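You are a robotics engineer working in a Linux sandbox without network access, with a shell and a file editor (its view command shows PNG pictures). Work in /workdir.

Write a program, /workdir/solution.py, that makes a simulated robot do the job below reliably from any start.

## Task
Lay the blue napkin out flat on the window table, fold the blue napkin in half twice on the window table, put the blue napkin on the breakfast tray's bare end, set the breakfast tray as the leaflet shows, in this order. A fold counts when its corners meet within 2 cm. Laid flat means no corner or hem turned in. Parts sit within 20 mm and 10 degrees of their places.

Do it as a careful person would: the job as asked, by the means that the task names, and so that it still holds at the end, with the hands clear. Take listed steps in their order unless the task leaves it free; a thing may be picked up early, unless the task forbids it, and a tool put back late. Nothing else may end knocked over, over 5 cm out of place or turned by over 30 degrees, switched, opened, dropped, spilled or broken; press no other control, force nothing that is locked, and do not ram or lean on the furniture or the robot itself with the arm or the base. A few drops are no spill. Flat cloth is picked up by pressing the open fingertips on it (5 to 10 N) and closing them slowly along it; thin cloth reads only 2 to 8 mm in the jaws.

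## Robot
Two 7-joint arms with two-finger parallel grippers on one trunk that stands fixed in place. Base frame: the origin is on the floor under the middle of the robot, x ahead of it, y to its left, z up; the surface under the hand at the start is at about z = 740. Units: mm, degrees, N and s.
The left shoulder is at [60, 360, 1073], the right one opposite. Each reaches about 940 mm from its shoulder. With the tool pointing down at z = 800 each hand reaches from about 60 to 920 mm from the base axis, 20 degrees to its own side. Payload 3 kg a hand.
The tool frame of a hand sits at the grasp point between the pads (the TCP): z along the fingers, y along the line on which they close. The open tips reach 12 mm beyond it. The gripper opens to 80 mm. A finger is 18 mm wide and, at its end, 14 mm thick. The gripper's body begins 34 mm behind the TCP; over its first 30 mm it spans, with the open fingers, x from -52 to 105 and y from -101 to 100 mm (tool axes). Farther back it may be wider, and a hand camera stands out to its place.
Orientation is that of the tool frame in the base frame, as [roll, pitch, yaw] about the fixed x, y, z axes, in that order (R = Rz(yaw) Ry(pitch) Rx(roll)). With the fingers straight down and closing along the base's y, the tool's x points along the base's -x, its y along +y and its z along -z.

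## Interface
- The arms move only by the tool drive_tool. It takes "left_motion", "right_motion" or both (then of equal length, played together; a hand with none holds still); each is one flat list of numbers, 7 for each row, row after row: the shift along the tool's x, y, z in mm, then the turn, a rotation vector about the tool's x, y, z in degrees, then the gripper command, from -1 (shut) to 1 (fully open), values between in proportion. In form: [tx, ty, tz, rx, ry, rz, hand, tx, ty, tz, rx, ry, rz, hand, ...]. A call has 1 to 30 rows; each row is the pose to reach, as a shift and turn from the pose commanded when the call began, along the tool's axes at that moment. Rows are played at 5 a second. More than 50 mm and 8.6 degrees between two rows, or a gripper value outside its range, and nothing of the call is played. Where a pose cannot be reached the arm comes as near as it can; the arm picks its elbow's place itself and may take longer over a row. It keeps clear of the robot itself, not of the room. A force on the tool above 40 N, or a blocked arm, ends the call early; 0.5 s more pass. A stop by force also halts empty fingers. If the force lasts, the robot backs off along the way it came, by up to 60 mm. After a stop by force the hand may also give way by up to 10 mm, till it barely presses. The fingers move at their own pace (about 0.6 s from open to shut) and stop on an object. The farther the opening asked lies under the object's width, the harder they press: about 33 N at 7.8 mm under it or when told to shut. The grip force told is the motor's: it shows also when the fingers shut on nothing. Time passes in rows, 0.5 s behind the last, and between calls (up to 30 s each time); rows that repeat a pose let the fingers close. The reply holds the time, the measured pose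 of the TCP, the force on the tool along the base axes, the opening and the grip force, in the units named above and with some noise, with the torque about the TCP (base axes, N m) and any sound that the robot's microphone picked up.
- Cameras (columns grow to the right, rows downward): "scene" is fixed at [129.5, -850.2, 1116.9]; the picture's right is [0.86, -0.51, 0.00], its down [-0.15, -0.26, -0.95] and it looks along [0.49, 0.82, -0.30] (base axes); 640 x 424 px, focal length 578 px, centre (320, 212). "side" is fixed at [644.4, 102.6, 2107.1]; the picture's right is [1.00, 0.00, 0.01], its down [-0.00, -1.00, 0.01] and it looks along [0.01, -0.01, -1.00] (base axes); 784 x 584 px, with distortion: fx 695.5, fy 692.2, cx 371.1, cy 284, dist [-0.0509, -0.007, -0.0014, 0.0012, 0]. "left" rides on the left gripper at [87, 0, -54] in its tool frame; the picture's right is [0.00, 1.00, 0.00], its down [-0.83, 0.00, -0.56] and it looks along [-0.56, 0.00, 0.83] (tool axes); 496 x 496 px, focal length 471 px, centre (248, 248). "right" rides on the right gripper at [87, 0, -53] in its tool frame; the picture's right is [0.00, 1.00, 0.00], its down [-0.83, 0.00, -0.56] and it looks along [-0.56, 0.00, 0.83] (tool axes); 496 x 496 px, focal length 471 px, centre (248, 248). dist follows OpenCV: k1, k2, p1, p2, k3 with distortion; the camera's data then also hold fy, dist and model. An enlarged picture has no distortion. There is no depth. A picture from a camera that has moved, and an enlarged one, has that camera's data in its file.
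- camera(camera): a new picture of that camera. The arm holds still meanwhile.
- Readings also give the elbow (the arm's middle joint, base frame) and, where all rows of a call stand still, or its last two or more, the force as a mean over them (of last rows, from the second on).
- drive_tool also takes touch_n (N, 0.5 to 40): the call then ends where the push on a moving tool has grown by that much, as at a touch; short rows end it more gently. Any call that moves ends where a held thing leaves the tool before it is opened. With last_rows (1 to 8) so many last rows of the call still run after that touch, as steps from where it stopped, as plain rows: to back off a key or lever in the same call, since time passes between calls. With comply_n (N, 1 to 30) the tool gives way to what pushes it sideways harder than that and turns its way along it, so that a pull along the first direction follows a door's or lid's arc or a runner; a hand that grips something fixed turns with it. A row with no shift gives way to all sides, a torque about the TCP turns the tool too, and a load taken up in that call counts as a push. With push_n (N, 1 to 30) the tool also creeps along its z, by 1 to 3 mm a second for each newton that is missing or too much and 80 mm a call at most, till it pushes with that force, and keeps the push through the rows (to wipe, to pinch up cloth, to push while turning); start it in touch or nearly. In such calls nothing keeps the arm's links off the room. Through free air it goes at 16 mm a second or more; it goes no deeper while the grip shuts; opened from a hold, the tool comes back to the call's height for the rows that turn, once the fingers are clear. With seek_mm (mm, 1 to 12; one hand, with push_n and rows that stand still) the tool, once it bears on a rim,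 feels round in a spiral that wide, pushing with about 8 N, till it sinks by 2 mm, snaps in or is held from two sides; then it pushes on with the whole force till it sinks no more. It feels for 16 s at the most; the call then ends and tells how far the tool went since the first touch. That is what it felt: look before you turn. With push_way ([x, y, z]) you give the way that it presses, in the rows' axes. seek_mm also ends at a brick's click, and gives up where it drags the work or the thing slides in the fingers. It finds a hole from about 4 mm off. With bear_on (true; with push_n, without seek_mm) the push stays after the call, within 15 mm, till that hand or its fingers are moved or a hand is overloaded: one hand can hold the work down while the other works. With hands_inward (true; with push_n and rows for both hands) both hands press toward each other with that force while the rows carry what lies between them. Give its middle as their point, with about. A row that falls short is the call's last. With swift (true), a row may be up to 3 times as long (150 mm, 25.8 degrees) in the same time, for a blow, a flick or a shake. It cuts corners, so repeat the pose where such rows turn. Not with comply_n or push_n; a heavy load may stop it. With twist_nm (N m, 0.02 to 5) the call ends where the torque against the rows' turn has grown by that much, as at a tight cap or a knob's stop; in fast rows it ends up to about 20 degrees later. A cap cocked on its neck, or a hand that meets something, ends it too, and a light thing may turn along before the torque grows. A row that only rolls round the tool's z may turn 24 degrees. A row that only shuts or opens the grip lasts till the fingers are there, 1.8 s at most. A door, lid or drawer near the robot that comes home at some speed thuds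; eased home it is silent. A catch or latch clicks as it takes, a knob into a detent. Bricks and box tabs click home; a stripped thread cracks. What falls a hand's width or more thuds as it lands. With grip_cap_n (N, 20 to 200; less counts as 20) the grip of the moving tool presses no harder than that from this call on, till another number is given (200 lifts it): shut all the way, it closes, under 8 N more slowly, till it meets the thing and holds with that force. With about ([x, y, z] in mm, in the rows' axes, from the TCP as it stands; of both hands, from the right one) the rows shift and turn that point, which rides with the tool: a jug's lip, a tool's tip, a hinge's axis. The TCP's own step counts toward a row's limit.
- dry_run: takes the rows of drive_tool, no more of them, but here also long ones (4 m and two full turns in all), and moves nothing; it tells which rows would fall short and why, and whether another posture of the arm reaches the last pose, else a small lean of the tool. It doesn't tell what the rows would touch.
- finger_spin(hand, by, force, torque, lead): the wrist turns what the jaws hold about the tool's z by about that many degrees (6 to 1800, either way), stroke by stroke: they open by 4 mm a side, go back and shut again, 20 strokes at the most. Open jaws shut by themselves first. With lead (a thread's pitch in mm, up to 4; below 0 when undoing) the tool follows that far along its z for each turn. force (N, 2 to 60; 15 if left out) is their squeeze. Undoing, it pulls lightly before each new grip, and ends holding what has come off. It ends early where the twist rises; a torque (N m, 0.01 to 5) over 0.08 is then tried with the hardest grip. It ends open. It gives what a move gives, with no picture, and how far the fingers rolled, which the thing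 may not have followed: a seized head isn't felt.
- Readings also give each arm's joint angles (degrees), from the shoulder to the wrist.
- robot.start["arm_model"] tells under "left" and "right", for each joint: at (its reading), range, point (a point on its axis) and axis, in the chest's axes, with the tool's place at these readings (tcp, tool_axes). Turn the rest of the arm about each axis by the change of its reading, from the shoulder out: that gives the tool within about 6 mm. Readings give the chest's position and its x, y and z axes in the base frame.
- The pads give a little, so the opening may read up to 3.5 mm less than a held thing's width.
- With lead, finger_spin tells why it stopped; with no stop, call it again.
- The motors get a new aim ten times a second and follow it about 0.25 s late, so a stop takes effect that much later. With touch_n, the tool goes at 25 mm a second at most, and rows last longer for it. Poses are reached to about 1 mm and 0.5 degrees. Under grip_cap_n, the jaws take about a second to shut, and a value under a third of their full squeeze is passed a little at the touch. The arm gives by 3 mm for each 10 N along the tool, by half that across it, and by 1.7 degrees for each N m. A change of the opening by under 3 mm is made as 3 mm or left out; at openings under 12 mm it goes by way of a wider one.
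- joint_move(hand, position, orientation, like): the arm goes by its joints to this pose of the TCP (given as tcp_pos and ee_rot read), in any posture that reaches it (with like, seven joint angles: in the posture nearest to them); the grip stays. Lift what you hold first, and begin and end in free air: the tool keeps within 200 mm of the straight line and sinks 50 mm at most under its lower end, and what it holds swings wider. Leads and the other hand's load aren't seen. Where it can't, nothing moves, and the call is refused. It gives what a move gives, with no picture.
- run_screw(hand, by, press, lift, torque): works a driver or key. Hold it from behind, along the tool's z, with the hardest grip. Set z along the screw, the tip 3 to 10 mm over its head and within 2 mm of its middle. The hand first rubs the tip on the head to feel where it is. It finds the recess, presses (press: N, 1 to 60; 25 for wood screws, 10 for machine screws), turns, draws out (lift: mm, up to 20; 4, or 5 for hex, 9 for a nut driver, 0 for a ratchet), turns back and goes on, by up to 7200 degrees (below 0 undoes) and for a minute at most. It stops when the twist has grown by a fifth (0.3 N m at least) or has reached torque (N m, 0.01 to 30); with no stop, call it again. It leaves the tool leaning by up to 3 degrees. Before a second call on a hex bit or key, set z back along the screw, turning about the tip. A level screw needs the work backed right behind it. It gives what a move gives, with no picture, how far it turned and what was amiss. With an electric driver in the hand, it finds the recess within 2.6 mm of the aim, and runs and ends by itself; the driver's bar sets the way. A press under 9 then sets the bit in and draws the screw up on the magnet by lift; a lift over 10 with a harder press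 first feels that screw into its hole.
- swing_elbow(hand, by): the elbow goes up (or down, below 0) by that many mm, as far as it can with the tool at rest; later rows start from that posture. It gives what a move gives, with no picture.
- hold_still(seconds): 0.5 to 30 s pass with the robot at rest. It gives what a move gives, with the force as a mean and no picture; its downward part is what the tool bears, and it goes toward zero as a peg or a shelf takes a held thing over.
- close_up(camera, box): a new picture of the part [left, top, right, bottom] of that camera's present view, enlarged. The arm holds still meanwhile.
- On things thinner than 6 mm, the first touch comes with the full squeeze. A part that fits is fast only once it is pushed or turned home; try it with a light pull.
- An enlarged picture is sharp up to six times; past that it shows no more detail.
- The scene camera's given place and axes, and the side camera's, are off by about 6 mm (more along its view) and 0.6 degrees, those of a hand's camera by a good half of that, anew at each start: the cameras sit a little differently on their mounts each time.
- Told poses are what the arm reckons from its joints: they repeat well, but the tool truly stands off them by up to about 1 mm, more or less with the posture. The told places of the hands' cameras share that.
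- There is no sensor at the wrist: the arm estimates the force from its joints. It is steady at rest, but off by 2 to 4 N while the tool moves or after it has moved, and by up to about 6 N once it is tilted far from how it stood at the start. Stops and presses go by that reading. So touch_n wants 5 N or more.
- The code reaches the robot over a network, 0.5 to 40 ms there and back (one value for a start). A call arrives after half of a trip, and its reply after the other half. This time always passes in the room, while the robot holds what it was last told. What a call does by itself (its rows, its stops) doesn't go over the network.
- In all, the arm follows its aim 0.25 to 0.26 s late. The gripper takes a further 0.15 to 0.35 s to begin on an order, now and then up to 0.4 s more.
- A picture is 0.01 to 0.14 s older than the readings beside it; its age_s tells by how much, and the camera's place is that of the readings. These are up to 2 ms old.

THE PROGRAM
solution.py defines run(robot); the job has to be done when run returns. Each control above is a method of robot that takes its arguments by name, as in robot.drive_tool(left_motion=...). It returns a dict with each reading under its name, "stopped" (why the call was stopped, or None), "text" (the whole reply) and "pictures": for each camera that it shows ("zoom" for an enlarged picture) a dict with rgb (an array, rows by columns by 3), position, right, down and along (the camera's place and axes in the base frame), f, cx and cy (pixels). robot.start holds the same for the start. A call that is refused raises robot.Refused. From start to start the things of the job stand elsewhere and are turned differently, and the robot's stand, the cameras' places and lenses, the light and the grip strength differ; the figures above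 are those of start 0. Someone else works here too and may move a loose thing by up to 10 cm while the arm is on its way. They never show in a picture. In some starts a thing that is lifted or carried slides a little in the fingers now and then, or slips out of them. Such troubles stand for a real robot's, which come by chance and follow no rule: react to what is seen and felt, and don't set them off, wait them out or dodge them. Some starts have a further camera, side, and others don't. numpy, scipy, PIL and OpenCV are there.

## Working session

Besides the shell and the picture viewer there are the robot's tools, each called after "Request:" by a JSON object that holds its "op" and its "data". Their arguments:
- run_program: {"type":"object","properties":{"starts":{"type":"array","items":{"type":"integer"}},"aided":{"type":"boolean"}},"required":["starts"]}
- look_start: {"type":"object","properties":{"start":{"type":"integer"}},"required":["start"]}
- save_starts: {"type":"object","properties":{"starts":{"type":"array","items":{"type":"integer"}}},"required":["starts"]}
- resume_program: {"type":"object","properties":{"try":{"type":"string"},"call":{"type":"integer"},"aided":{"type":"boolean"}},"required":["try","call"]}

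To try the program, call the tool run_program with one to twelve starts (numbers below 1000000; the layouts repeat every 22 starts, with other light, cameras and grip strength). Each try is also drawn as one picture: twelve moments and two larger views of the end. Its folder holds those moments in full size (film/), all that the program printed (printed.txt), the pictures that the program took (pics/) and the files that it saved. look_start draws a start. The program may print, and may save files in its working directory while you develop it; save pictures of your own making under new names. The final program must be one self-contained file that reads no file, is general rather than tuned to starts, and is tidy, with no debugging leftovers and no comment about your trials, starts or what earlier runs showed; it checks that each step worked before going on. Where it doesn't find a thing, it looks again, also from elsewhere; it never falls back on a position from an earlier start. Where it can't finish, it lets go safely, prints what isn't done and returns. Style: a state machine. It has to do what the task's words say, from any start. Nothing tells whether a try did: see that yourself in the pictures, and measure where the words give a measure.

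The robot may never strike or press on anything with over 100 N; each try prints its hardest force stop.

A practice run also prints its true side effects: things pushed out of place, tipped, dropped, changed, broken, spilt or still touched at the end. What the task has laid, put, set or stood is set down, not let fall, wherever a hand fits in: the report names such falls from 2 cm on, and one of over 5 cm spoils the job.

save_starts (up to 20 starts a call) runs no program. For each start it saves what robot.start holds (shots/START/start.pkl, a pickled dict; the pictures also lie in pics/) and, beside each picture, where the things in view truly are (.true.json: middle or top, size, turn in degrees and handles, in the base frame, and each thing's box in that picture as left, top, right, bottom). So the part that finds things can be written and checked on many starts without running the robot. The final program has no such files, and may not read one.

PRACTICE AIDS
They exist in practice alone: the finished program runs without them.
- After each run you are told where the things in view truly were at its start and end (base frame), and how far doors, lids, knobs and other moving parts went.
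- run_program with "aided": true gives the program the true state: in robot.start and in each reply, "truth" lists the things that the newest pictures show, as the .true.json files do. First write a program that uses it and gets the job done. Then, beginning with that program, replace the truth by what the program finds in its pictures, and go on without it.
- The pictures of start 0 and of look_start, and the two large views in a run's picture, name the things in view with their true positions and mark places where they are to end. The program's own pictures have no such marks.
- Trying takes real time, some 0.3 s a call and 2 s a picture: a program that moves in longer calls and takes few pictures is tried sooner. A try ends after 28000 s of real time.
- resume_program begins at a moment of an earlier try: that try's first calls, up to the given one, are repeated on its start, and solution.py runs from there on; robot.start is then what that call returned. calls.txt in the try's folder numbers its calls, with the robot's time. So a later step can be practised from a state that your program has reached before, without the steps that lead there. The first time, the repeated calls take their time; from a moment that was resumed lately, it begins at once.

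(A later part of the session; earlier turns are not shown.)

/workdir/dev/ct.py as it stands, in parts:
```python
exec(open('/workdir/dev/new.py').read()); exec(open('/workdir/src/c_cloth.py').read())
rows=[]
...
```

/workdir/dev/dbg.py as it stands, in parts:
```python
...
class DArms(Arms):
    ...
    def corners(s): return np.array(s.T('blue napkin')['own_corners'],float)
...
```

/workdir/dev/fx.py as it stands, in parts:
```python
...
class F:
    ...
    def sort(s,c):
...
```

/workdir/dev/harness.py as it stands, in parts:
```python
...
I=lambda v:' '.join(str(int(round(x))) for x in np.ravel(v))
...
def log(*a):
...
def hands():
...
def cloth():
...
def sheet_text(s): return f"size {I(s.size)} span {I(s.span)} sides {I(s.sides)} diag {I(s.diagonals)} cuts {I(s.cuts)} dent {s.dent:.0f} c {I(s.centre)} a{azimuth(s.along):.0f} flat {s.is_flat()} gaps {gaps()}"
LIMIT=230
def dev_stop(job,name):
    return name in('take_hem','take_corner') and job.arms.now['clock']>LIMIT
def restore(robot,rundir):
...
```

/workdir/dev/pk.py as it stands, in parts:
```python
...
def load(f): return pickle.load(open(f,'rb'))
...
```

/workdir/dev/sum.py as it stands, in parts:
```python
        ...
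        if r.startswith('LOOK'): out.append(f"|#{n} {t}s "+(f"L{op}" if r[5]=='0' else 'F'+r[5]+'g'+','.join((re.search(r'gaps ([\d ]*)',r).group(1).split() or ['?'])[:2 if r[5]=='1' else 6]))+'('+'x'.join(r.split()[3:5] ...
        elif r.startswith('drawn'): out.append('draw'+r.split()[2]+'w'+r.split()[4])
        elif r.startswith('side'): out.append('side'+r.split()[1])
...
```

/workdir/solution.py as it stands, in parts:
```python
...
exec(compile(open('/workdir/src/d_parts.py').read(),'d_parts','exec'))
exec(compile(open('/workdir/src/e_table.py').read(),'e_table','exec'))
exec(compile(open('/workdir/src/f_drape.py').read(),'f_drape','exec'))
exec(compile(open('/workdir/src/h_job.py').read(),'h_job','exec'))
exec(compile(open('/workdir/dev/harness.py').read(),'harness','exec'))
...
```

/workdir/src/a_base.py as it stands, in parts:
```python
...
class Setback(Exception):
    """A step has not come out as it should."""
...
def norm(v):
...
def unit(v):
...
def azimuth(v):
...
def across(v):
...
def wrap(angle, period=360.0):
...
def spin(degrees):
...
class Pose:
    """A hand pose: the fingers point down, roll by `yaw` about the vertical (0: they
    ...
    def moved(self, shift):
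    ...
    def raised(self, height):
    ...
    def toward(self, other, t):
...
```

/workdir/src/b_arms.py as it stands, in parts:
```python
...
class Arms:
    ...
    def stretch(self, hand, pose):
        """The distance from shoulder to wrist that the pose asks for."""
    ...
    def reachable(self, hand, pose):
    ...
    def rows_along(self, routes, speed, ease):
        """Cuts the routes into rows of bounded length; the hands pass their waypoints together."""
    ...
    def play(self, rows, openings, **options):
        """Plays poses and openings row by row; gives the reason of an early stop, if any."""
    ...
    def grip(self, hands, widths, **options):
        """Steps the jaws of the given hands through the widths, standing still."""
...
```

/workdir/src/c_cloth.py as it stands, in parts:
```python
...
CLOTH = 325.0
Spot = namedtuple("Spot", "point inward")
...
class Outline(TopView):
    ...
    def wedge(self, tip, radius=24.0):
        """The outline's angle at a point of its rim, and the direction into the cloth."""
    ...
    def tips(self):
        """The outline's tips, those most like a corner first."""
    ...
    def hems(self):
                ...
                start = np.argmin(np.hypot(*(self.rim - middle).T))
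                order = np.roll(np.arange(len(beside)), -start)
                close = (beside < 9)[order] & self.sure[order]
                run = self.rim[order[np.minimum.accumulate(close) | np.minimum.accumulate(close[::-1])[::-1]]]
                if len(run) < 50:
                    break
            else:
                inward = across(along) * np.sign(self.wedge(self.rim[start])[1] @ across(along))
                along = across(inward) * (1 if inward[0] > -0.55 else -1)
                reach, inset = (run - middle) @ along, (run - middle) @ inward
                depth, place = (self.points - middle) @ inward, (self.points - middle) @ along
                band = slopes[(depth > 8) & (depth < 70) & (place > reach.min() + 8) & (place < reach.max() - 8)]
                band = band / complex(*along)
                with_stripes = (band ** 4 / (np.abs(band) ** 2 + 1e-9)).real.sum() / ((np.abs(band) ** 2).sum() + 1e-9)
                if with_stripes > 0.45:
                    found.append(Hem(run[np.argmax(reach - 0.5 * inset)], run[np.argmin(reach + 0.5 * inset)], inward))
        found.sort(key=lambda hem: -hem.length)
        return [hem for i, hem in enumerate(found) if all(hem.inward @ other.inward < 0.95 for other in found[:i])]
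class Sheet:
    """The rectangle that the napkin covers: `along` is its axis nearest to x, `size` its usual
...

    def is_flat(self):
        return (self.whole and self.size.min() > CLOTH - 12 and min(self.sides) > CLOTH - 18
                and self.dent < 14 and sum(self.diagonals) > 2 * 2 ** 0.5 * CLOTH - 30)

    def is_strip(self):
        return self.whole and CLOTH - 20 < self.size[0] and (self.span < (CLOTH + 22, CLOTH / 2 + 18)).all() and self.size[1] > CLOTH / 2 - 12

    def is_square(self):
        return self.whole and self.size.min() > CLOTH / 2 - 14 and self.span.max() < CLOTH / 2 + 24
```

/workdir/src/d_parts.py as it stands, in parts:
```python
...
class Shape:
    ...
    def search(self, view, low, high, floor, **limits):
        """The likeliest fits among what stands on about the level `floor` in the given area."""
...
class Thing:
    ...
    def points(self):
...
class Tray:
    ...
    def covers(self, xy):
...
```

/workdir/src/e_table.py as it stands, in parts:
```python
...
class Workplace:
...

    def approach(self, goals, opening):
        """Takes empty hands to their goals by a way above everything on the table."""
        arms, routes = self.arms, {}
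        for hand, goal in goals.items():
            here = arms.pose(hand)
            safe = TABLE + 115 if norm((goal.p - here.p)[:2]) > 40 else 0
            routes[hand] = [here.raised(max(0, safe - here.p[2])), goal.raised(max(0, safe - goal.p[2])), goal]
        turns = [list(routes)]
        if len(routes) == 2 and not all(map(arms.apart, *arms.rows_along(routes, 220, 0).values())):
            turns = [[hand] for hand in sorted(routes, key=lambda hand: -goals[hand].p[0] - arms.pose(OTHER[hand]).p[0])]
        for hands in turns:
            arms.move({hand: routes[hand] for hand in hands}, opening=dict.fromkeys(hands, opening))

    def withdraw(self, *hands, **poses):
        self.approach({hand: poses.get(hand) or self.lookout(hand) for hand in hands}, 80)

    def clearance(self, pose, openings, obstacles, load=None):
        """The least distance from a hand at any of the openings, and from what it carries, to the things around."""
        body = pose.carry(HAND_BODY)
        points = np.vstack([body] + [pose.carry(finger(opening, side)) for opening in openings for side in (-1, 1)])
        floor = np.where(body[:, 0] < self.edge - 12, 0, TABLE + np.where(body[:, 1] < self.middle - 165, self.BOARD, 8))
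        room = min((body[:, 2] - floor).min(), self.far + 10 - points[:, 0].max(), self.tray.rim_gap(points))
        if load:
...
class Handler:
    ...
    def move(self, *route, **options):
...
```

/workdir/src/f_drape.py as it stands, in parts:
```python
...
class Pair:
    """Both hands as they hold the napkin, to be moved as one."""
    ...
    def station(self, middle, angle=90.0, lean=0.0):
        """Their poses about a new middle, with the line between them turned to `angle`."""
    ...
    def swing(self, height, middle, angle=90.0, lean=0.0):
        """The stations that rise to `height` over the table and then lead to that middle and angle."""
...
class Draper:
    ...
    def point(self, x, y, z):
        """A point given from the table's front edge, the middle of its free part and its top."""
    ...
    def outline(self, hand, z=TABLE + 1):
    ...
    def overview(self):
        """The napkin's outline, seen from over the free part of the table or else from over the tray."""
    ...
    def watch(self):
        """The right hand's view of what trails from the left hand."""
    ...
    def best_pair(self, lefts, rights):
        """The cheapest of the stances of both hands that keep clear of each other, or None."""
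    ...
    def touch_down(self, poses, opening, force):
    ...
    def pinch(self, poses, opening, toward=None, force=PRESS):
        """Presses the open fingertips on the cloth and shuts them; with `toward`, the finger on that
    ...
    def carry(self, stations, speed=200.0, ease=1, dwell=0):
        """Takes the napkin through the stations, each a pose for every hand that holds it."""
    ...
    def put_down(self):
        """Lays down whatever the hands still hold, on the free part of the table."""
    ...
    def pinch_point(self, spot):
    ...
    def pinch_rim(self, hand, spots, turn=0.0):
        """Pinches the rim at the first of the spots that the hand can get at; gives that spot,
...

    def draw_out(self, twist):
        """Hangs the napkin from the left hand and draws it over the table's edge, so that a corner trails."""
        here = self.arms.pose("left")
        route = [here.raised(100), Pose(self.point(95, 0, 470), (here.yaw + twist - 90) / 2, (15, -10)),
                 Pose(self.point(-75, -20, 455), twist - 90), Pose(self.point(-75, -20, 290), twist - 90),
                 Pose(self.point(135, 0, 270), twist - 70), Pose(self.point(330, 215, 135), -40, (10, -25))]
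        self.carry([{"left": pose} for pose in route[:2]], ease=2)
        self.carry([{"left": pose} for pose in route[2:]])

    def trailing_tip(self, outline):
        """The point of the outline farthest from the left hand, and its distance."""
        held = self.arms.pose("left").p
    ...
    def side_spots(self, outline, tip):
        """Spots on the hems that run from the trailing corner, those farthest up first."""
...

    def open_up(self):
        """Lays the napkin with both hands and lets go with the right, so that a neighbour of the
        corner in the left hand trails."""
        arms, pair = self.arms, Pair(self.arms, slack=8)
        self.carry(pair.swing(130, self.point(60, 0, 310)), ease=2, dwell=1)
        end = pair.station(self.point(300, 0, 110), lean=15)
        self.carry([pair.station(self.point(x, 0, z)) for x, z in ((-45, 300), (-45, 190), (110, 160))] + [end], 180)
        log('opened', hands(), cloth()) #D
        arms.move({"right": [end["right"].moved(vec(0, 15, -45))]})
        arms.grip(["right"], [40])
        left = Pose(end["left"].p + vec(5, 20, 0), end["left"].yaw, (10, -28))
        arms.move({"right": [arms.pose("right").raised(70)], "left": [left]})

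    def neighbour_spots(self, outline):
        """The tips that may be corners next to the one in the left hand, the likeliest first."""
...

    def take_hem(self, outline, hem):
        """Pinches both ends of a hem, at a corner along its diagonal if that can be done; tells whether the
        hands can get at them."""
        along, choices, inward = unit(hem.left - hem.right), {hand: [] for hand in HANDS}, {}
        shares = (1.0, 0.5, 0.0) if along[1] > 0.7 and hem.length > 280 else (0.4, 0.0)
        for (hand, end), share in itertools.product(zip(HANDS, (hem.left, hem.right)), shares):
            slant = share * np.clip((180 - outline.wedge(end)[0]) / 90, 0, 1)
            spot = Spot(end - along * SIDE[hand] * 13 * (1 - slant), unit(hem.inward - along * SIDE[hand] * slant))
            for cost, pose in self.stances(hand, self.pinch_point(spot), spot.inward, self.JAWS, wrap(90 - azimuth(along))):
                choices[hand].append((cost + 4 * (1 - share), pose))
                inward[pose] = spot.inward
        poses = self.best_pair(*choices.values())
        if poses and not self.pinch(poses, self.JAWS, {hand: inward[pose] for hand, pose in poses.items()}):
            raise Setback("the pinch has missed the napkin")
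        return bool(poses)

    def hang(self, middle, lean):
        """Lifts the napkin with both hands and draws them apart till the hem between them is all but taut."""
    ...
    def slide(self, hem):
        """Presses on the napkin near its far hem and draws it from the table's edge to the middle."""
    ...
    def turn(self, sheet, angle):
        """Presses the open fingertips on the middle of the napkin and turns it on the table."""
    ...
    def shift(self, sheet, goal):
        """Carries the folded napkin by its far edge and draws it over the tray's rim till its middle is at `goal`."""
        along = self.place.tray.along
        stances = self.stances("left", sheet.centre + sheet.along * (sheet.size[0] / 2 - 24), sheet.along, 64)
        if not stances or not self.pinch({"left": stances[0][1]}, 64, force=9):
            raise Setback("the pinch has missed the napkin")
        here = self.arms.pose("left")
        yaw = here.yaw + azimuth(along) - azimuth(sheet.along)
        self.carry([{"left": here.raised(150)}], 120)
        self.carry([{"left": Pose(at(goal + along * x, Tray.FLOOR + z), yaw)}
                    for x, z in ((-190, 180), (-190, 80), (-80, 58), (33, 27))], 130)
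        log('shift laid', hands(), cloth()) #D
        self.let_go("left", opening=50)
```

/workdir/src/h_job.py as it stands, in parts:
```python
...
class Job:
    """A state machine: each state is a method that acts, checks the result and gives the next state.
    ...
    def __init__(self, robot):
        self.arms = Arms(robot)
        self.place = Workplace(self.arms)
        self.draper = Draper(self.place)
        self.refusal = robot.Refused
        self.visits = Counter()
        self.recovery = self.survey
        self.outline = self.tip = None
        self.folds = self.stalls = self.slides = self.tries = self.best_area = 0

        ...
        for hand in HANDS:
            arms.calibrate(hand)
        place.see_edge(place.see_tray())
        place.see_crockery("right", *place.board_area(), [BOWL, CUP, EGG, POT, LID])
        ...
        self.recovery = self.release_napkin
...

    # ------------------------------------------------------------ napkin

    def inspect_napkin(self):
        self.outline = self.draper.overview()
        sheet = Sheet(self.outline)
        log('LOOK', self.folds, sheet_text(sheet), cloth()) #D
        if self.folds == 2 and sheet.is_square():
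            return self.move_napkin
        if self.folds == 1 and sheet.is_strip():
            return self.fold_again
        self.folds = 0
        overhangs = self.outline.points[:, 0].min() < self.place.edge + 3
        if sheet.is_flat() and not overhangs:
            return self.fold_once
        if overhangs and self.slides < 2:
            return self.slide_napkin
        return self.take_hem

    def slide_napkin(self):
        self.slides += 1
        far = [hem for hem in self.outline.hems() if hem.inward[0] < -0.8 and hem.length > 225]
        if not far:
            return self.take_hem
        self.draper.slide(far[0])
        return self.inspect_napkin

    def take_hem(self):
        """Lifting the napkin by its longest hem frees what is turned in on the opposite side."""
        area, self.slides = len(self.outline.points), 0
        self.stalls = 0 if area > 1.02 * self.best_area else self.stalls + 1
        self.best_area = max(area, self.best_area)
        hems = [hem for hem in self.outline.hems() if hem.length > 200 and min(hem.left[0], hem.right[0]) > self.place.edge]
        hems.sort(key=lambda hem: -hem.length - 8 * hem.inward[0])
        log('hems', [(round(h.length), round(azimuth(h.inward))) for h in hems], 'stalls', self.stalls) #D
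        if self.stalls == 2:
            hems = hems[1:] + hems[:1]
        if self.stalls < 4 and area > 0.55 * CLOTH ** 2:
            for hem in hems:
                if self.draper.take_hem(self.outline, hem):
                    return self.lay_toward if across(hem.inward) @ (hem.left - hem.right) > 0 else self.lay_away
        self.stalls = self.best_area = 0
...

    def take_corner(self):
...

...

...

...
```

View /workdir/view/a.png

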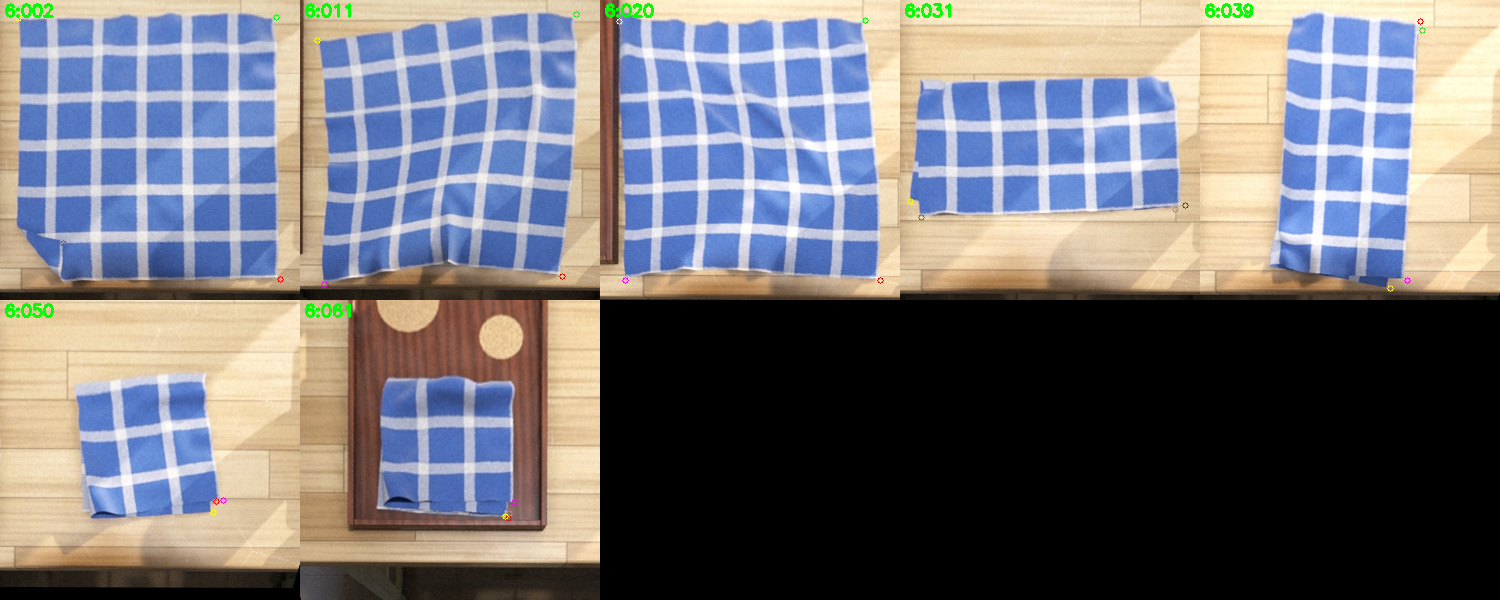

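```bash
cd /workdir && python - <<'E'
import glob,pickle,numpy as np,os
for d in sorted(glob.glob('runs/0*_start*')):
    fs=sorted(glob.glob(d+'/p[0-9]*.pkl'))
    if not fs: continue
    last={};out=[]
    crock=d[5:8] in('015','016')
    if crock: continue
    for f in fs:
        try: T=pickle.load(open(f,'rb')).get('truth') or []
        except Exception: continue
        for t in T:
            if 'napkin' in t['name']: continue
            p=np.array(t.get('centre') or t.get('top'),float)
            if t['name'] in last and np.linalg.norm(p-last[t['name']])>4: out.append((os.path.basename(f)[:4],t['name'],last[t['name']].tolist(),p.tolist()))
            last[t['name']]=p
    if out: print(d,out)
E
grep -l dry_run runs/*/calls.txt | head -3; grep -h "NOTE\|STOP" runs/019*/log.txt | cut -c1-260 | head -20
```

```text
runs/008_start8 [('p038', "breakfast tray's bare end", [673.0, 375.0, 747.0], [674.0, 387.0, 747.0]), ('p041', 'breakfast tray', [745.0, 375.0, 750.0], [746.0, 386.0, 750.0])]
runs/018_start0 [('p083', 'coffee bowl', [762.0, -184.0, 782.0], [863.0, -264.0, 780.0])]
runs/018_start4 [('p080', 'coffee bowl', [778.0, -135.0, 782.0], [778.0, -135.0, 792.0])]
runs/018_start9 [('p037', "breakfast tray's bare end", [673.0, 475.0, 747.0], [711.0, 505.0, 747.0]), ('p037', 'breakfast tray', [745.0, 475.0, 750.0], [781.0, 490.0, 750.0]), ('p037', 'breakfast leaflet', [1042.0, 181.0, 873.0], [1052.0, 177.0, 873.0])]
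runs/003_start0/calls.txt
#54 94s   NOTE ['left hand out of reach, approached as far as the arm can: row 12 (row 12: the arm would meet the other arm; short by 12.0 mm and 0.0 degrees)']
#55 95s   NOTE ['left hand out of reach, approached as far as the arm can: row 1 (row 1: the arm would meet the other arm; short by 19.0 mm and 2.0 degrees)']
#58 98s   NOTE ['right hand out of reach, approached as far as the arm can: row 1 (row 1: the arm would meet the other arm; short by 5.0 mm and 3.0 degrees)']
#59 98s   NOTE ['right hand out of reach, approached as far as the arm can: row 1 (row 1: the arm would meet the other arm; short by 6.0 mm and 3.0 degrees)']
#120 223s   NOTE ['right hand out of reach, approached as far as the arm can: row 4 (row 4: the arm is stretched; short by 3.0 mm and 0.0 degrees)']
#98 181s   NOTE ['left hand out of reach, approached as far as the arm can: row 3 (row 3: the arm would meet the other arm; short by 31.0 mm and 2.0 degrees)']
#99 182s   NOTE ['left hand out of reach, approached as far as the arm can: row 2 (row 2: the arm would meet the other arm; short by 27.0 mm and 1.0 degrees)']
#100 184s   NOTE ['right hand out of reach, approached as far as the arm can: row 2 (row 2: the arm would meet the other arm; short by 36.0 mm and 1.0 degrees)']
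#102 186s   NOTE ['right hand out of reach, approached as far as the arm can: row 1 (row 1: the arm would meet the other arm; short by 22.0 mm and 0.0 degrees)']
#103 187s   STOP stopped in row 2 (left hand): the arm was blocked (arm near the other arm); the commanded pose is now the measured one L[540 82 1037|-5] w47.6 fz0 R[834 -10 820|193] w47.8 fz1
#104 188s   NOTE ['right hand out of reach, approached as far as the arm can: row 1 (row 1: the arm would meet the other arm; short by 22.0 mm and 0.0 degrees)']
#106 190s   NOTE ['right hand out of reach, approached as far as the arm can: row 1 (row 1: the arm would meet the other arm; short by 22.0 mm and 0.0 degrees)']
#107 190s   STOP stopped in row 1 (left hand): the arm was blocked (arm near the other arm); the commanded pose is now the measured one L[540 82 1037|-5] w47.6 fz-1 R[834 -10 820|193] w47.8 fz1
#108 192s   NOTE ['right hand out of reach, approached as far as the arm can: row 1 (row 1: the arm would meet the other arm; short by 22.0 mm and 0.0 degrees)']
#110 193s   NOTE ['right hand out of reach, approached as far as the arm can: row 1 (row 1: the arm would meet the other arm; short by 22.0 mm and 0.0 degrees)']
#111 194s   STOP stopped in row 1 (left hand): the arm was blocked (arm near the other arm); the commanded pose is now the measured one L[540 82 1037|-5] w47.6 fz0 R[834 -10 820|193] w47.8 fz-2
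#112 195s   NOTE ['right hand out of reach, approached as far as the arm can: row 1 (row 1: the arm would meet the other arm; short by 22.0 mm and 0.0 degrees)']
#86 165s   STOP stopped in row 18 (left hand): the arm was blocked (arm near the other arm); the commanded pose is now the measured one L[556 64 930|-14] w2.1 fz-0 R[848 3 931|-13] w2.1 fz2
#86 165s   NOTE ['left hand out of reach, approached as far as the arm can: row 18 (row 18: the arm would meet the other arm; short by 5.0 mm and 3.0 degrees)', 'right hand out of reach, approached as far as the arm can: row 18 (row 18: the arm would meet the 
#87 166s   STOP stopped in row 3 (left hand): the arm was blocked (arm near the other arm); the commanded pose is now the measured one L[557 66 930|-14] w2.1 fz-0 R[850 -3 931|-14] w2.1 fz1
```

```bash
cd /workdir && for d in runs/016_start*; do echo == ${d#runs/016_}; grep -h "SETBACK\|STOP\|NOTE\|RESULT" $d/log.txt | sed -E 's/ L\[.*//; s/RESULT //' | cut -c1-130 | tr '\n' ';'; echo; done
```

```text
== start46
#40 52s bowl[852 327 806 t0 s0.81 err -1.9 0.2 -1.2 T0];#71 105s egg cup[879 206 788 t0 s0.64 err -1.3 -0.3 -0.9 T0];#79 116s   STOP stopped in row 6 (right hand): the held thing left the tool; the commanded pose is now the measured one;#79 116s SETBACK the egg has slipped out;#85 122s SETBACK the egg is not where it was;#116 170s butter pot[801 207 787 t0 s0.65 err -2.0 1.3 0.0 T0];#145 213s lid[804 208 790 t0 s0.52 err 0.5 0.3 1.5 T0];
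== start47
#40 51s bowl[851 423 810 t0 s0.72 err -3.8 -1.5 2.2 T0];#73 101s egg cup[883 304 792 t0 s0.63 err -2.2 -0.4 3.3 T0];#102 147s egg[890 303 789 t0 s0.63 err 3.8 -1.8 -2.0 T1];#131 193s butter pot[803 304 790 t0 s0.67 err -1.8 -0.9 2.9 T0];#160 237s lid[810 303 786 t2 s0.55 err 5.8 -1.8 -3.4 T0];
== start51
#40 52s bowl[850 429 810 t0 s0.77 err -3.5 0.8 2.3 T0];#69 102s egg cup[878 308 792 t0 s0.63 err -4.3 2.0 3.5 T0];#98 147s egg[883 308 789 t0 s0.55 err -0.2 0.7 -0.2 T1];#129 192s butter pot[801 307 789 t0 s0.67 err -1.0 1.1 1.5 T0];#160 238s lid[801 308 789 t0 s0.53 err 0.1 0.6 0.5 T0];
== start52
#42 54s bowl[846 429 809 t0 s0.78 err -5.4 1.6 1.3 T0];#44 54s SETBACK there is no room to grasp the egg cup;#48 55s SETBACK there is no room to grasp the egg cup;#64 79s SETBACK there is no room to grasp the egg;#80 100s SETBACK there is no room to grasp the egg;#92 114s   STOP stopped in row 5 (right hand): the force on the tool passed its limit at 40 N (the readings are from after the sto;#98 125s SETBACK the butter pot is not where it was;#104 136s SETBACK the butter pot is not where it was;
== start53

== start56
#40 51s bowl[856 429 811 t1 s0.78 err -1.8 0.2 3.1 T0];#69 98s egg cup[885 309 792 t0 s0.65 err -1.6 2.1 3.4 T0];#98 142s egg[890 308 790 t0 s0.52 err 3.1 1.3 -0.3 T2];#127 186s butter pot[804 308 791 t0 s0.65 err -1.9 1.1 4.0 T0];#156 230s lid[814 308 785 t3 s0.52 err 8.2 0.9 -3.6 T0];
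== start58
#40 52s bowl[856 426 810 t0 s0.78 err -2.1 -1.1 2.8 T0];#63 89s SETBACK the egg cup was missed;#69 97s SETBACK the egg cup is not where it was;
== start60
#42 54s bowl[846 532 808 t1 s0.79 err -5.2 4.3 0.3 T0];#71 100s egg cup[887 416 782 t0 s0.63 err 5.5 4.4 -6.6 T0];#100 144s egg[884 415 791 t0 s0.44 err 2.3 3.9 1.7 T2];#129 187s butter pot[799 417 786 t0 s0.65 err -1.1 4.1 -0.6 T0];#158 231s lid[798 417 790 t0 s0.55 err -2.2 4.0 0.8 T0];
== start61

== start63
#40 52s bowl[847 420 804 t0 s0.74 err -1.5 -0.9 -3.3 T0];#69 96s egg cup[883 305 784 t0 s0.64 err 3.7 -1.5 -5.0 T0];#98 140s egg[889 304 782 t1 s0.66 err 9.7 -2.4 -9.2 T8];#127 182s butter pot[800 305 787 t0 s0.70 err -1.8 -1.7 -0.5 T0];#147 214s   STOP stopped in row 7 (left hand): the held thing left the tool; the commanded pose is now the measured one;#147 214s SETBACK the lid has slipped out;#151 217s SETBACK not found;
== start64
#40 54s bowl[857 331 812 t1 s0.78 err -1.6 1.8 4.7 T0];#69 101s egg cup[895 202 795 t21 s0.70 err 5.6 2.4 1.5 T19];#90 138s SETBACK the egg cup is not where it was;#96 148s SETBACK the egg is not where it was;#106 162s   STOP stopped in row 7 (right hand): the held thing left the tool; the commanded pose is now the measured one;#106 162s SETBACK the butter pot has slipped out;#141 212s butter pot[810 210 791 t0 s0.69 err 1.3 1.6 3.8 T0];#170 258s lid[813 209 791 t3 s0.57 err 5.2 1.8 1.7 T0];
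== start65
#40 52s bowl[856 476 812 t1 s0.78 err -2.2 -0.2 4.6 T0];#69 101s egg cup[885 359 793 t0 s0.64 err -2.9 1.6 3.8 T0];#98 145s egg[894 357 788 t0 s0.56 err 6.3 0.2 -2.6 T5];#127 191s butter pot[803 358 792 t0 s0.69 err -2.8 1.3 5.0 T0];#156 234s lid[807 357 788 t2 s0.57 err 4.0 0.2 -0.9 T0];
```

```bash
cd /workdir && python - <<'E'
import re
s=open('src/f_drape.py').read()
def sub(name,new):
    global s
    i=s.index(f'    def {name}(self'); j=s.find('\n    def ',i+5); j=len(s) if j<0 else j
    s=s[:i]+new.strip('\n')+'\n'+s[j:]
sub('draw_out','''
    def draw_out(self, twist):
        """Hangs the napkin from the left hand and draws it over the table's edge, so that a corner trails."""
        self.place.withdraw("right")
        here = self.arms.pose("left")
        route = [here.raised(100), Pose(self.point(95, 0, 470), (here.yaw + twist - 90) / 2, (15, -10)),
                 Pose(self.point(-75, -20, 455), twist - 90), Pose(self.point(-75, -20, 290), twist - 90),
                 Pose(self.point(135, 0, 270), twist - 70), Pose(self.point(330, 215, 135), -40, (10, -25))]
        self.carry([{"left": pose} for pose in route[:2]], ease=2)
        self.carry([{"left": pose} for pose in route[2:]])
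''')
sub('open_up','''
    def open_up(self):
        """Draws the napkin over the table's edge with both hands and lets go with the right, so that
        a neighbour of the corner in the left hand trails."""
        arms, pair = self.arms, Pair(self.arms, slack=8)
        self.carry(pair.swing(130, self.point(60, 0, 310)), ease=2, dwell=1)
        end = pair.station(self.point(300, 0, 75), lean=15)
        self.carry([pair.station(self.point(x, 0, z)) for x, z in ((-45, 300), (-45, 80), (110, 75))] + [end], 180)
        log('opened', hands(), cloth()) #D
        arms.grip(["right"], [20, 40])
        left = Pose(end["left"].p + vec(5, 20, 35), end["left"].yaw, (10, -28))
        arms.move({"right": [arms.pose("right").raised(70)], "left": [left]})
''')
sub('take_hem','''
    def take_hem(self, outline, hem):
        """Pinches both ends of the near or the far hem, at a corner along its diagonal if that can be
        done; tells whether the hands can get at them."""
        along, choices, inward = unit(hem.left - hem.right), {hand: [] for hand in HANDS}, {}
        shares = (1.0, 0.5, 0.0) if hem.length > 280 else (0.4, 0.0)
        for (hand, end), share in itertools.product(zip(HANDS, (hem.left, hem.right)), shares):
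            slant = share * np.clip((180 - outline.wedge(end)[0]) / 90, 0, 1)
            spot = Spot(end - along * SIDE[hand] * 13 * (1 - slant), unit(hem.inward - along * SIDE[hand] * slant))
            for cost, pose in self.stances(hand, self.pinch_point(spot), spot.inward, self.JAWS, wrap(90 - azimuth(along))):
                choices[hand].append((cost + 4 * (1 - share), pose))
                inward[pose] = spot.inward
        poses = self.best_pair(*choices.values())
        if poses and not self.pinch(poses, self.JAWS, {hand: inward[pose] for hand, pose in poses.items()}):
            raise Setback("the pinch has missed the napkin")
        return bool(poses)
''')
sub('smooth','''
    def smooth(self, sheet, index):
        """One hand holds the near hem down while the other strokes along it, out over a corner that is turned over."""
        arms, corner = self.arms, sheet.corners[index]
        hand = "left" if corner[1] > sheet.centre[1] else "right"
        anchor, outward = OTHER[hand], across(sheet.along) * SIDE[hand]
        end, length = corner + sheet.along * 20 - outward * 4, 1.5 * sheet.cuts[index] + 35
        way = at(outward * length, 0)
        stances = {hand: [(cost, pose.moved(-way)) for cost, pose in self.stances(hand, end, sheet.along, 0)],
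                   anchor: self.stances(anchor, end - outward * (CLOTH - 20), sheet.along, 0)}
        poses = self.best_pair(stances["left"], stances["right"])
        if poses is None:
            raise Setback("the hands cannot get at the napkin's corner")
        self.touch_down(poses, 0, 4)
        arms.grip([anchor], [0] * 5, push_n=16, bear_on=True)
        here = arms.pose(hand)
        arms.play({hand: [here.moved(way * t) for t in np.linspace(0, 1, 13)[1:]]}, {hand: [0] * 12}, push_n=4)
        log('stroked', hands(), cloth()) #D
        for lifted in (hand, anchor):
            arms.move({lifted: [arms.pose(lifted).raised(50)]})
''')
sub('turn','''
    def push(self, sheet, goal, angle):
        """Presses the open fingertips on the folded napkin, slides its middle to `goal` and turns it by `angle`."""
        arms = self.arms
        choices = [(cost + arms.stretch(hand, pose) / 100, hand, pose) for hand in HANDS for way in sheet.axes
                   for cost, pose in self.stances(hand, sheet.centre, way, 80, angle)
                   if norm(pose.lean) <= 90 - abs(angle) and arms.reachable(hand, pose.moved(at(goal - sheet.centre, -5)))]
        if not choices:
            raise Setback("the hands cannot get at the napkin's middle")
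        _, hand, pose = min(choices, key=lambda choice: choice[0])
        self.place.withdraw(OTHER[hand])
        self.touch_down({hand: pose}, 80, 8)
        here = arms.pose(hand)
        end = Pose(here.p + at(goal - sheet.centre, 0), here.yaw + angle, spin(angle)[:2, :2] @ here.lean)
        count = 2 + int(max(abs(angle) / 6.5, norm(goal - sheet.centre) / 10))
        arms.play({hand: [here.toward(end, (i + 1) / count) for i in range(count)]}, {hand: [80] * count}, push_n=8)
        log('pushed', hands(), cloth()) #D
        arms.move({hand: [arms.pose(hand).raised(50)]})
''')
s=s.replace("if norm(pose.lean) <= 90 - abs(angle) and","if norm(pose.lean) * abs(angle) < 500 and")
s=s.replace("(-80, 58), (33, 27)","(-80, 58), (37, 27)")
open('src/f_drape.py','w').write(s)

s=open('src/e_table.py').read()
sub('approach','''
    def approach(self, goals, opening):
        """Takes empty hands to their goals by a way above everything on the table; one after the
        other where they would be in each other's way."""
        arms = self.arms

        def route(hand):
            here, goal = arms.pose(hand), goals[hand]
            safe = TABLE + 115 if norm((goal.p - here.p)[:2]) > 40 else 0
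            return [here.raised(max(0, safe - here.p[2])), goal.raised(max(0, safe - goal.p[2])), goal]

        def astray():
            return [hand for hand in goals if norm(arms.pose(hand).p - goals[hand].p) > 12
                    or norm(arms.pose(hand).axes - goals[hand].axes) > 0.2 or abs(arms.opening[hand] - opening) > 1]

        routes = {hand: route(hand) for hand in astray()}
        if len(routes) == 2 and all(map(arms.apart, *arms.rows_along(routes, 220, 0).values())):
            arms.move(routes, opening=dict.fromkeys(routes, opening))
        for _ in range(2):
            for hand in sorted(astray(), key=lambda hand: SIDE[hand] * (arms.pose(hand).p[1] - goals[hand].p[1])):
                arms.move({hand: route(hand)}, opening={hand: opening})
''')
open('src/e_table.py','w').write(s)

s=open('src/c_cloth.py').read()
i=s.index('    def is_flat(self)')
s=s[:i]+'''    def is_flat(self):
        return (self.whole and self.size.min() > CLOTH - 10 and min(self.sides) > CLOTH - 18 and self.dent < 14
                and self.cuts.max() < 11 and np.ptp(self.diagonals) < 18)

    def is_strip(self):
        return (self.whole and (np.sort(self.size) > (CLOTH / 2 - 12, CLOTH - 20)).all()
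                and (np.sort(self.span) < (CLOTH / 2 + 25, CLOTH + 30)).all())

    def is_square(self):
        return self.whole and self.size.min() > CLOTH / 2 - 14 and self.span.max() < CLOTH / 2 + 35
'''
s=s.replace('''                along = across(inward) * (1 if inward[0] > -0.55 else -1)
''','''                along = across(inward) * np.sign(inward[0])
''')
open('src/c_cloth.py','w').write(s)

s=open('src/h_job.py').read()
i=s.index('    # ------------------------------------------------------------ napkin')
s=s[:i]+'''    # ------------------------------------------------------------ napkin

    def inspect_napkin(self):
        self.outline = self.draper.overview()
        sheet = self.sheet = Sheet(self.outline)
        log('TRAY' if self.place.tray.covers(sheet.centre) else f'LOOK {self.folds}', sheet_text(sheet), cloth()) #D
        if self.folds == 2 and sheet.is_square():
            return self.settle_napkin if self.place.tray.covers(sheet.centre) else self.move_napkin
        if self.folds == 1 and sheet.is_strip():
            return self.fold_again if sheet.size[0] > sheet.size[1] else self.turn_strip
        self.folds = 0
        if self.outline.points[:, 0].min() < self.place.edge + 3 and self.slides < 2:
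            return self.slide_napkin
        if sheet.is_flat():
            return self.fold_once
        if sheet.size.min() < CLOTH - 15:
            return self.take_hem
        near, far = sheet.cuts[[0, 3]].max(), sheet.cuts[[1, 2]].max()
        if far > 11:
            self.tip = sheet.corners[np.argmax(sheet.cuts[[1, 2]]) * -3 + 3]
            return self.take_corner
        return self.smooth_corner if 11 < near < 60 and self.strokes < 2 else self.take_hem

    def slide_napkin(self):
        self.slides += 1
        far = [hem for hem in self.outline.hems() if hem.inward[0] < -0.8 and hem.length > 225]
        if not far:
            return self.take_hem
        self.draper.slide(far[0])
        return self.inspect_napkin

    def smooth_corner(self):
        self.strokes += 1
        self.draper.smooth(self.sheet, max((0, 3), key=lambda index: self.sheet.cuts[index]))
        return self.inspect_napkin

    def take_hem(self):
        """Lifting the napkin by a hem frees what is turned in on the opposite side."""
        area = len(self.outline.points)
        self.stalls = 0 if area > 1.02 * self.best_area else self.stalls + 1
        self.best_area = max(area, self.best_area)
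        hems = [hem for hem in self.outline.hems()
                if hem.length > 200 and abs(hem.inward[0]) > 0.77 and min(hem.left[0], hem.right[0]) > self.place.edge]
        hems.sort(key=lambda hem: -hem.length + 12 * hem.inward[0])
        log('hems', [(round(h.length), round(azimuth(h.inward))) for h in hems], 'stalls', self.stalls) #D
        if self.stalls < 2 and area > 0.55 * CLOTH ** 2:
            for hem in hems[::-1] if self.stalls else hems:
                if self.draper.take_hem(self.outline, hem):
                    return self.lay_toward if hem.inward[0] > 0 else self.lay_away
        return self.take_corner

    def take_corner(self):
        """Takes the tip that is known to be a corner, or else the likeliest tips in turn."""
        spots = self.outline.tips() + [Spot(self.outline.points.mean(0) + vec(0, 30), vec(0, -1))]
        if self.tip is None:
            first = (self.visits["take_corner"] - 1) % min(3, len(spots))
            spots = spots[first:] + spots[:first]
        else:
            spots.sort(key=lambda spot: norm(spot.point - self.tip) > 45)
        self.tries = self.stalls = self.best_area = 0
        if not self.draper.pinch_rim("left", spots):
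            raise Setback("the pinch has missed the napkin")
        return self.draw_out

    def draw_out(self):
        """A napkin that hangs from a corner is long, and the opposite corner trails. If that lies
        doubled, the napkin is drawn again with a twist."""
        from_corner = self.tip is not None
        self.draper.draw_out((0, 65, -55)[self.tries])
        self.outline = self.draper.watch()
        self.tip, length = self.draper.trailing_tip(self.outline)
        spots = self.draper.side_spots(self.outline, self.tip)
        doubled = self.outline.wedge(self.tip, 100)[0] < 70
        spread = bool(spots) and norm(spots[0].point - self.tip) > 140 and not doubled
        log('drawn span', round(length), 'wedge', round(self.outline.wedge(self.tip, 100)[0]), 'side', round(norm(spots[0].point - self.tip)) if spots else 0, hands(), cloth()) #D
        self.tries += 1
        if length < (322 if from_corner and (doubled or self.tries > 1) else 352):
            return self.release_napkin
        if not spread and self.tries < 3:
            return self.draw_out
        self.tries = 0
        return self.take_side if spread or (length > 352 and not doubled) else self.release_napkin

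    def take_side(self):
        spot = self.draper.pinch_rim("right", self.draper.side_spots(self.outline, self.tip), turn=45)
        if spot is None:
            self.outline = self.draper.watch()
            return self.again(self.take_side)
        log('side', round(norm(spot.point - self.tip)), I(spot.point)) #D
        self.tries, self.tip = 0, None
        self.draper.open_up()
        return self.take_neighbour

    def take_neighbour(self):
        if self.draper.pinch_rim("right", self.draper.neighbour_spots(self.draper.watch()), turn=50):
            return self.lay_toward
        return self.again(self.take_neighbour)

    def again(self, state):
        self.tries += 1
        return state if self.tries < 3 else self.release_napkin

    def lay_toward(self):
        self.slides = self.strokes = 0
        self.draper.lay_toward()
        return self.inspect_napkin

    def lay_away(self):
        self.slides = self.strokes = 0
        self.draper.lay_away()
        return self.inspect_napkin

    def release_napkin(self):
        self.draper.put_down()
        return self.inspect_napkin

    def fold_once(self):
        self.draper.fold_once(self.sheet)
        self.folds = 1
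        return self.inspect_napkin

    def turn_strip(self):
        self.draper.push(self.sheet, self.draper.point(180, 0, 0)[:2], 90 - azimuth(self.sheet.along))
        return self.inspect_napkin

    def fold_again(self):
        self.draper.fold_again(self.sheet)
        self.folds = 2
        return self.inspect_napkin

    def bare_end(self):
        return self.place.tray.point((-72, 0))

    def move_napkin(self):
        self.draper.shift(self.sheet, self.bare_end())
        return self.inspect_napkin

    def settle_napkin(self):
        angle = azimuth(self.place.tray.along) - azimuth(self.sheet.along)
        if norm(self.sheet.centre - self.bare_end()) < 9 and abs(angle) < 5:
            return None
        self.draper.push(self.sheet, self.bare_end(), angle)
        return self.inspect_napkin


def run(robot):
    job = Job(robot)
    job.run(job.survey)
'''
s=s.replace("self.outline = self.tip = None","self.outline = self.sheet = self.tip = None").replace("self.stalls = self.slides = self.tries","self.stalls = self.slides = self.strokes = self.tries")
open('src/h_job.py','w').write(s)

s=open('dev/sum.py').read()
s=s.replace("""if r.startswith('LOOK'): out.append(f"|#{n} {t}s "+(f"L{op}" if r[5]=='0' else 'F'+r[5]+'g'+','.join((re.search(r'gaps ([\\d ]*)',r).group(1).split() or ['?'])[:2 if r[5]=='1' else 6]))+'('+'x'.join(r.split()[3:5])+')'+('FLAT' if 'flat True' in r else ''))""",
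"""if r.startswith(('LOOK','TRAY')):
            k=r[5] if r[0]=='L' else 'T'; g=re.search(r'gaps ([\\d ]*)',r).group(1).split() or ['?']; sz=re.search(r'size (\\d+) (\\d+) span (\\d+) (\\d+).*cuts ([-\\d ]+) dent',r).groups()
            big=min(int(sz[0]),int(sz[1]))>300
            out.append(f"|#{n} {t}s "+((f"L{op}"+('['+sz[4].replace(' ',',')+']' if big else '')) if k=='0' else 'F'+k+'g'+','.join(g[:2] if k=='1' else g[-1:])+f'({sz[0]}x{sz[1]}/{sz[2]}x{sz[3]})')+('FLAT' if 'flat True' in r else ''))
        elif r.startswith('stroked'): out.append('stroke')""")
s=s.replace("out.append('draw'+r.split()[2]+'w'+r.split()[4])","out.append('d'+'/'.join(r.split()[2:7:2]))")
open('dev/sum.py','w').write(s)
E
sed -i 's/^LIMIT=230/LIMIT=260/' dev/harness.py; python dev/mk.py a_base,b_arms,c_cloth,d_parts,e_table,f_drape,h_job; cat dev/fake.py | head -60; cat dev/fk.py
```

```text
# kinematic stand-in for catching errors and refused rows before a real run
exec(open('/workdir/dev/new.py').read())
for f in ('c_cloth','e_table','f_drape'): exec(compile(open(f'/workdir/src/{f}.py').read(),f,'exec'))
log=lambda *a:a[0] in ('slide','middles') and print('   ',*a); keep=lambda *a:None; hands=lambda:''; cloth=lambda:''; show=lambda t:''
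class Fake:
    Refused=RuntimeError
    def __init__(s,start):
        s.start=L(f'/workdir/shots/{start}/start.pkl'); s.now=dict(s.start); s.t=0; s.worst=9e9; s.held=2.0; s.a=None
    def drive_tool(s,**k):
        tr={}
        for h in HANDS:
            m=k.get(h+'_motion'); p=np.array(s.now[h+'_tcp_pos']); R=Rotation.from_euler('xyz',s.now[h+'_ee_rot'],degrees=True)
            if m is None: continue
            m=np.reshape(m,(-1,7)); assert len(m)<=30; prev=np.zeros(7); yaw=s.a.pose(h).yaw; tr[h]=[]
            for r in m:
                assert norm(r[:3]-prev[:3])<=50 and (Rotation.from_rotvec(prev[3:6],degrees=True).inv()*Rotation.from_rotvec(r[3:6],degrees=True)).magnitude()<=np.radians(8.6),'row too long'
                prev=r; Q=R*Rotation.from_rotvec(r[3:6],degrees=True); P=Pose.from_axes(p+R.apply(r[:3]),Q.as_matrix(),yaw); yaw=P.yaw; tr[h].append(P)
            if any(not s.a.can_roll(h,P) or s.a.stretch(h,P)>s.a.STRETCH+6 for P in tr[h]): print('   reach!',h,[(I(P.p),round(P.yaw),round(s.a.stretch(h,P))) for P in tr[h] if not s.a.can_roll(h,P) or s.a.stretch(h,P)>s.a.STRETCH+6][0])
            s.now[h+'_tcp_pos']=list(P.p); s.now[h+'_ee_rot']=list(Q.as_euler('xyz',degrees=True)); s.now[h+'_width']=max(s.held,(r[6]+1)*40)
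            s.now[h+'_joint angles']=[0]*6+[SIDE[h]*(yaw-s.a.bearing(h,P.p))]; s.now[h+'_force']=[0,0,k.get('push_n',0)]
        n=len(next(iter(tr.values()))); s.t+=n*.2+.5
        for i in range(n):
            P=[tr[h][i] if h in tr else s.a.pose(h) for h in HANDS]
            if not s.a.apart(*P): print('   near!',[I([*p.p,p.yaw,*p.lean]) for p in P]); break
        return {**{k:v for k,v in s.now.items() if k!='pictures'},'stopped':None}
def world(start):
    r=Fake(start); a=r.a=Arms(r); w=Workplace(a); T={t['name']:t for f in glob.glob(f'/workdir/shots/{start}/pics/*.true.json') for t in __import__('json').load(open(f))['things']}
    y0=T['window table']['top'][1]; t=w.tray=Tray.__new__(Tray); t.centre=vec(745,y0+325); t.length,t.width=370,250; t.along=vec(1,0); t.low=t.centre-(185,125); t.high=t.centre+(185,125)
    w.edge,w.middle,w.far=523,y0,965
    for sh,n in zip((BOWL,CUP,EGG,POT,LID),NAMES.values()):
        if n in T: c=T[n]['centre']; w.things[sh]=sh.standing(c,c[2]-sh.height/2)
    return r,a,w
def square(c,size,ang=0):
    o=Outline.__new__(Outline); g=np.mgrid[-size[0]/2:size[0]/2,-size[1]/2:size[1]/2].reshape(2,-1).T; o.points=g@spin(ang)[:2,:2].T+c; o.rim=o.points[:5]; o.sure=np.ones(5); return Sheet(o)
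if __name__=='__main__':
  seen=set()
  for st in range(22):
    r,a,w=world(st); y0=w.middle
    if y0 in seen: continue
    seen.add(y0); d=Draper(w); print('start',st,y0)
    def step(name,f):
        t=r.t; c=time.time()
        try: x=f()
        except Setback as e: x=e
        print(' ',name,x,f'{r.t-t:.0f}s cpu {time.time()-c:.1f}'); w.withdraw(*HANDS,left=Pose(d.point(15,20,380)))
    for style in '':
        step('toward '+style,lambda:d.take_hem(Hem(vec(560,y0+172),vec(565,y0-152),vec(1,0)),style) and d.lay_toward())
        step('far away '+style,lambda:d.take_hem(Hem(vec(870,y0+172),vec(865,y0-152),vec(-1,0)),style) and d.lay_away())
    step('short',lambda:d.take_hem(Hem(vec(640,y0+100),vec(565,y0-60),unit(vec(160,-75)))) and d.lay_away())
    step('slide',lambda:d.slide(Hem(vec(775,y0+172),vec(775,y0-152),vec(-1,0))))
    step('fold1',lambda:d.fold_once(square(vec(710,y0+10),(325,325),3)))
    step('fold2',lambda:d.fold_again(square(vec(710,y0+35),(325,165),-3)))
    step('shift',lambda:d.shift(square(vec(695,y0+35),(170,165),-3),w.tray.point((-72,0)),747))
src=open('/workdir/dev/fake.py').read().split("if __name__")[0]; exec(src)
def rect(c,size,ang=0):
    o=Outline.__new__(Outline); g=np.mgrid[-size[0]/2:size[0]/2,-size[1]/2:size[1]/2].reshape(2,-1).T; o.points=g@spin(ang)[:2,:2].T+c; return o
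import sys
for st in [int(x) for x in sys.argv[1:]]:
    r,a,w=world(st); d=Draper(w); y=w.lane; print('start',st,w.middle,y)
    def step(name,f):
        t=r.t; c=time.time()
        try: x=f()
        except Setback as e: x=e
        print(' ',name,x,f'{r.t-t:.0f}s cpu {time.time()-c:.1f}'); w.withdraw(*HANDS,left=Pose(d.point(15,10,380)))
    o=rect(vec(708,y),(325,325)); NL,NR,FL,FR=vec(546,y+162),vec(546,y-162),vec(870,y+162),vec(870,y-162)
    step('init',lambda:0)
    step('near',lambda:d.take_hem(o,Hem(NL,NR,vec(1,0))) and (d.lay_toward() or 1))
    step('right',lambda:d.take_hem(o,Hem(NR,FR,vec(0,1))) and (d.lay_toward() or 1))
    step('left',lambda:d.take_hem(o,Hem(FL,NL,vec(0,-1))) and (d.lay_toward() or 1))
    step('far',lambda:d.take_hem(o,Hem(FL,FR,vec(-1,0))) and (d.lay_away() or 1))
    step('slide',lambda:d.slide(Hem(vec(775,y+162),vec(775,y-162),vec(-1,0))))
    step('slide-20',lambda:d.slide(Hem(vec(740,y+132),vec(760,y-182),vec(-1,0))))
    step('fold1',lambda:d.fold_once(square(vec(708,y),(325,325),3)))
    step('fold2',lambda:d.fold_again(square(vec(708,y+25),(325,165),-3)))
    step('shift',lambda:d.shift(square(vec(695,y+25),(170,165),-3),w.tray.point((-72,0))))
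    for tw in (0,50,-50): step(f'draw{tw}',lambda:d.pinch_rim('left',[Spot(vec(600,y),heading(30))]) and d.draw_out(tw))
```

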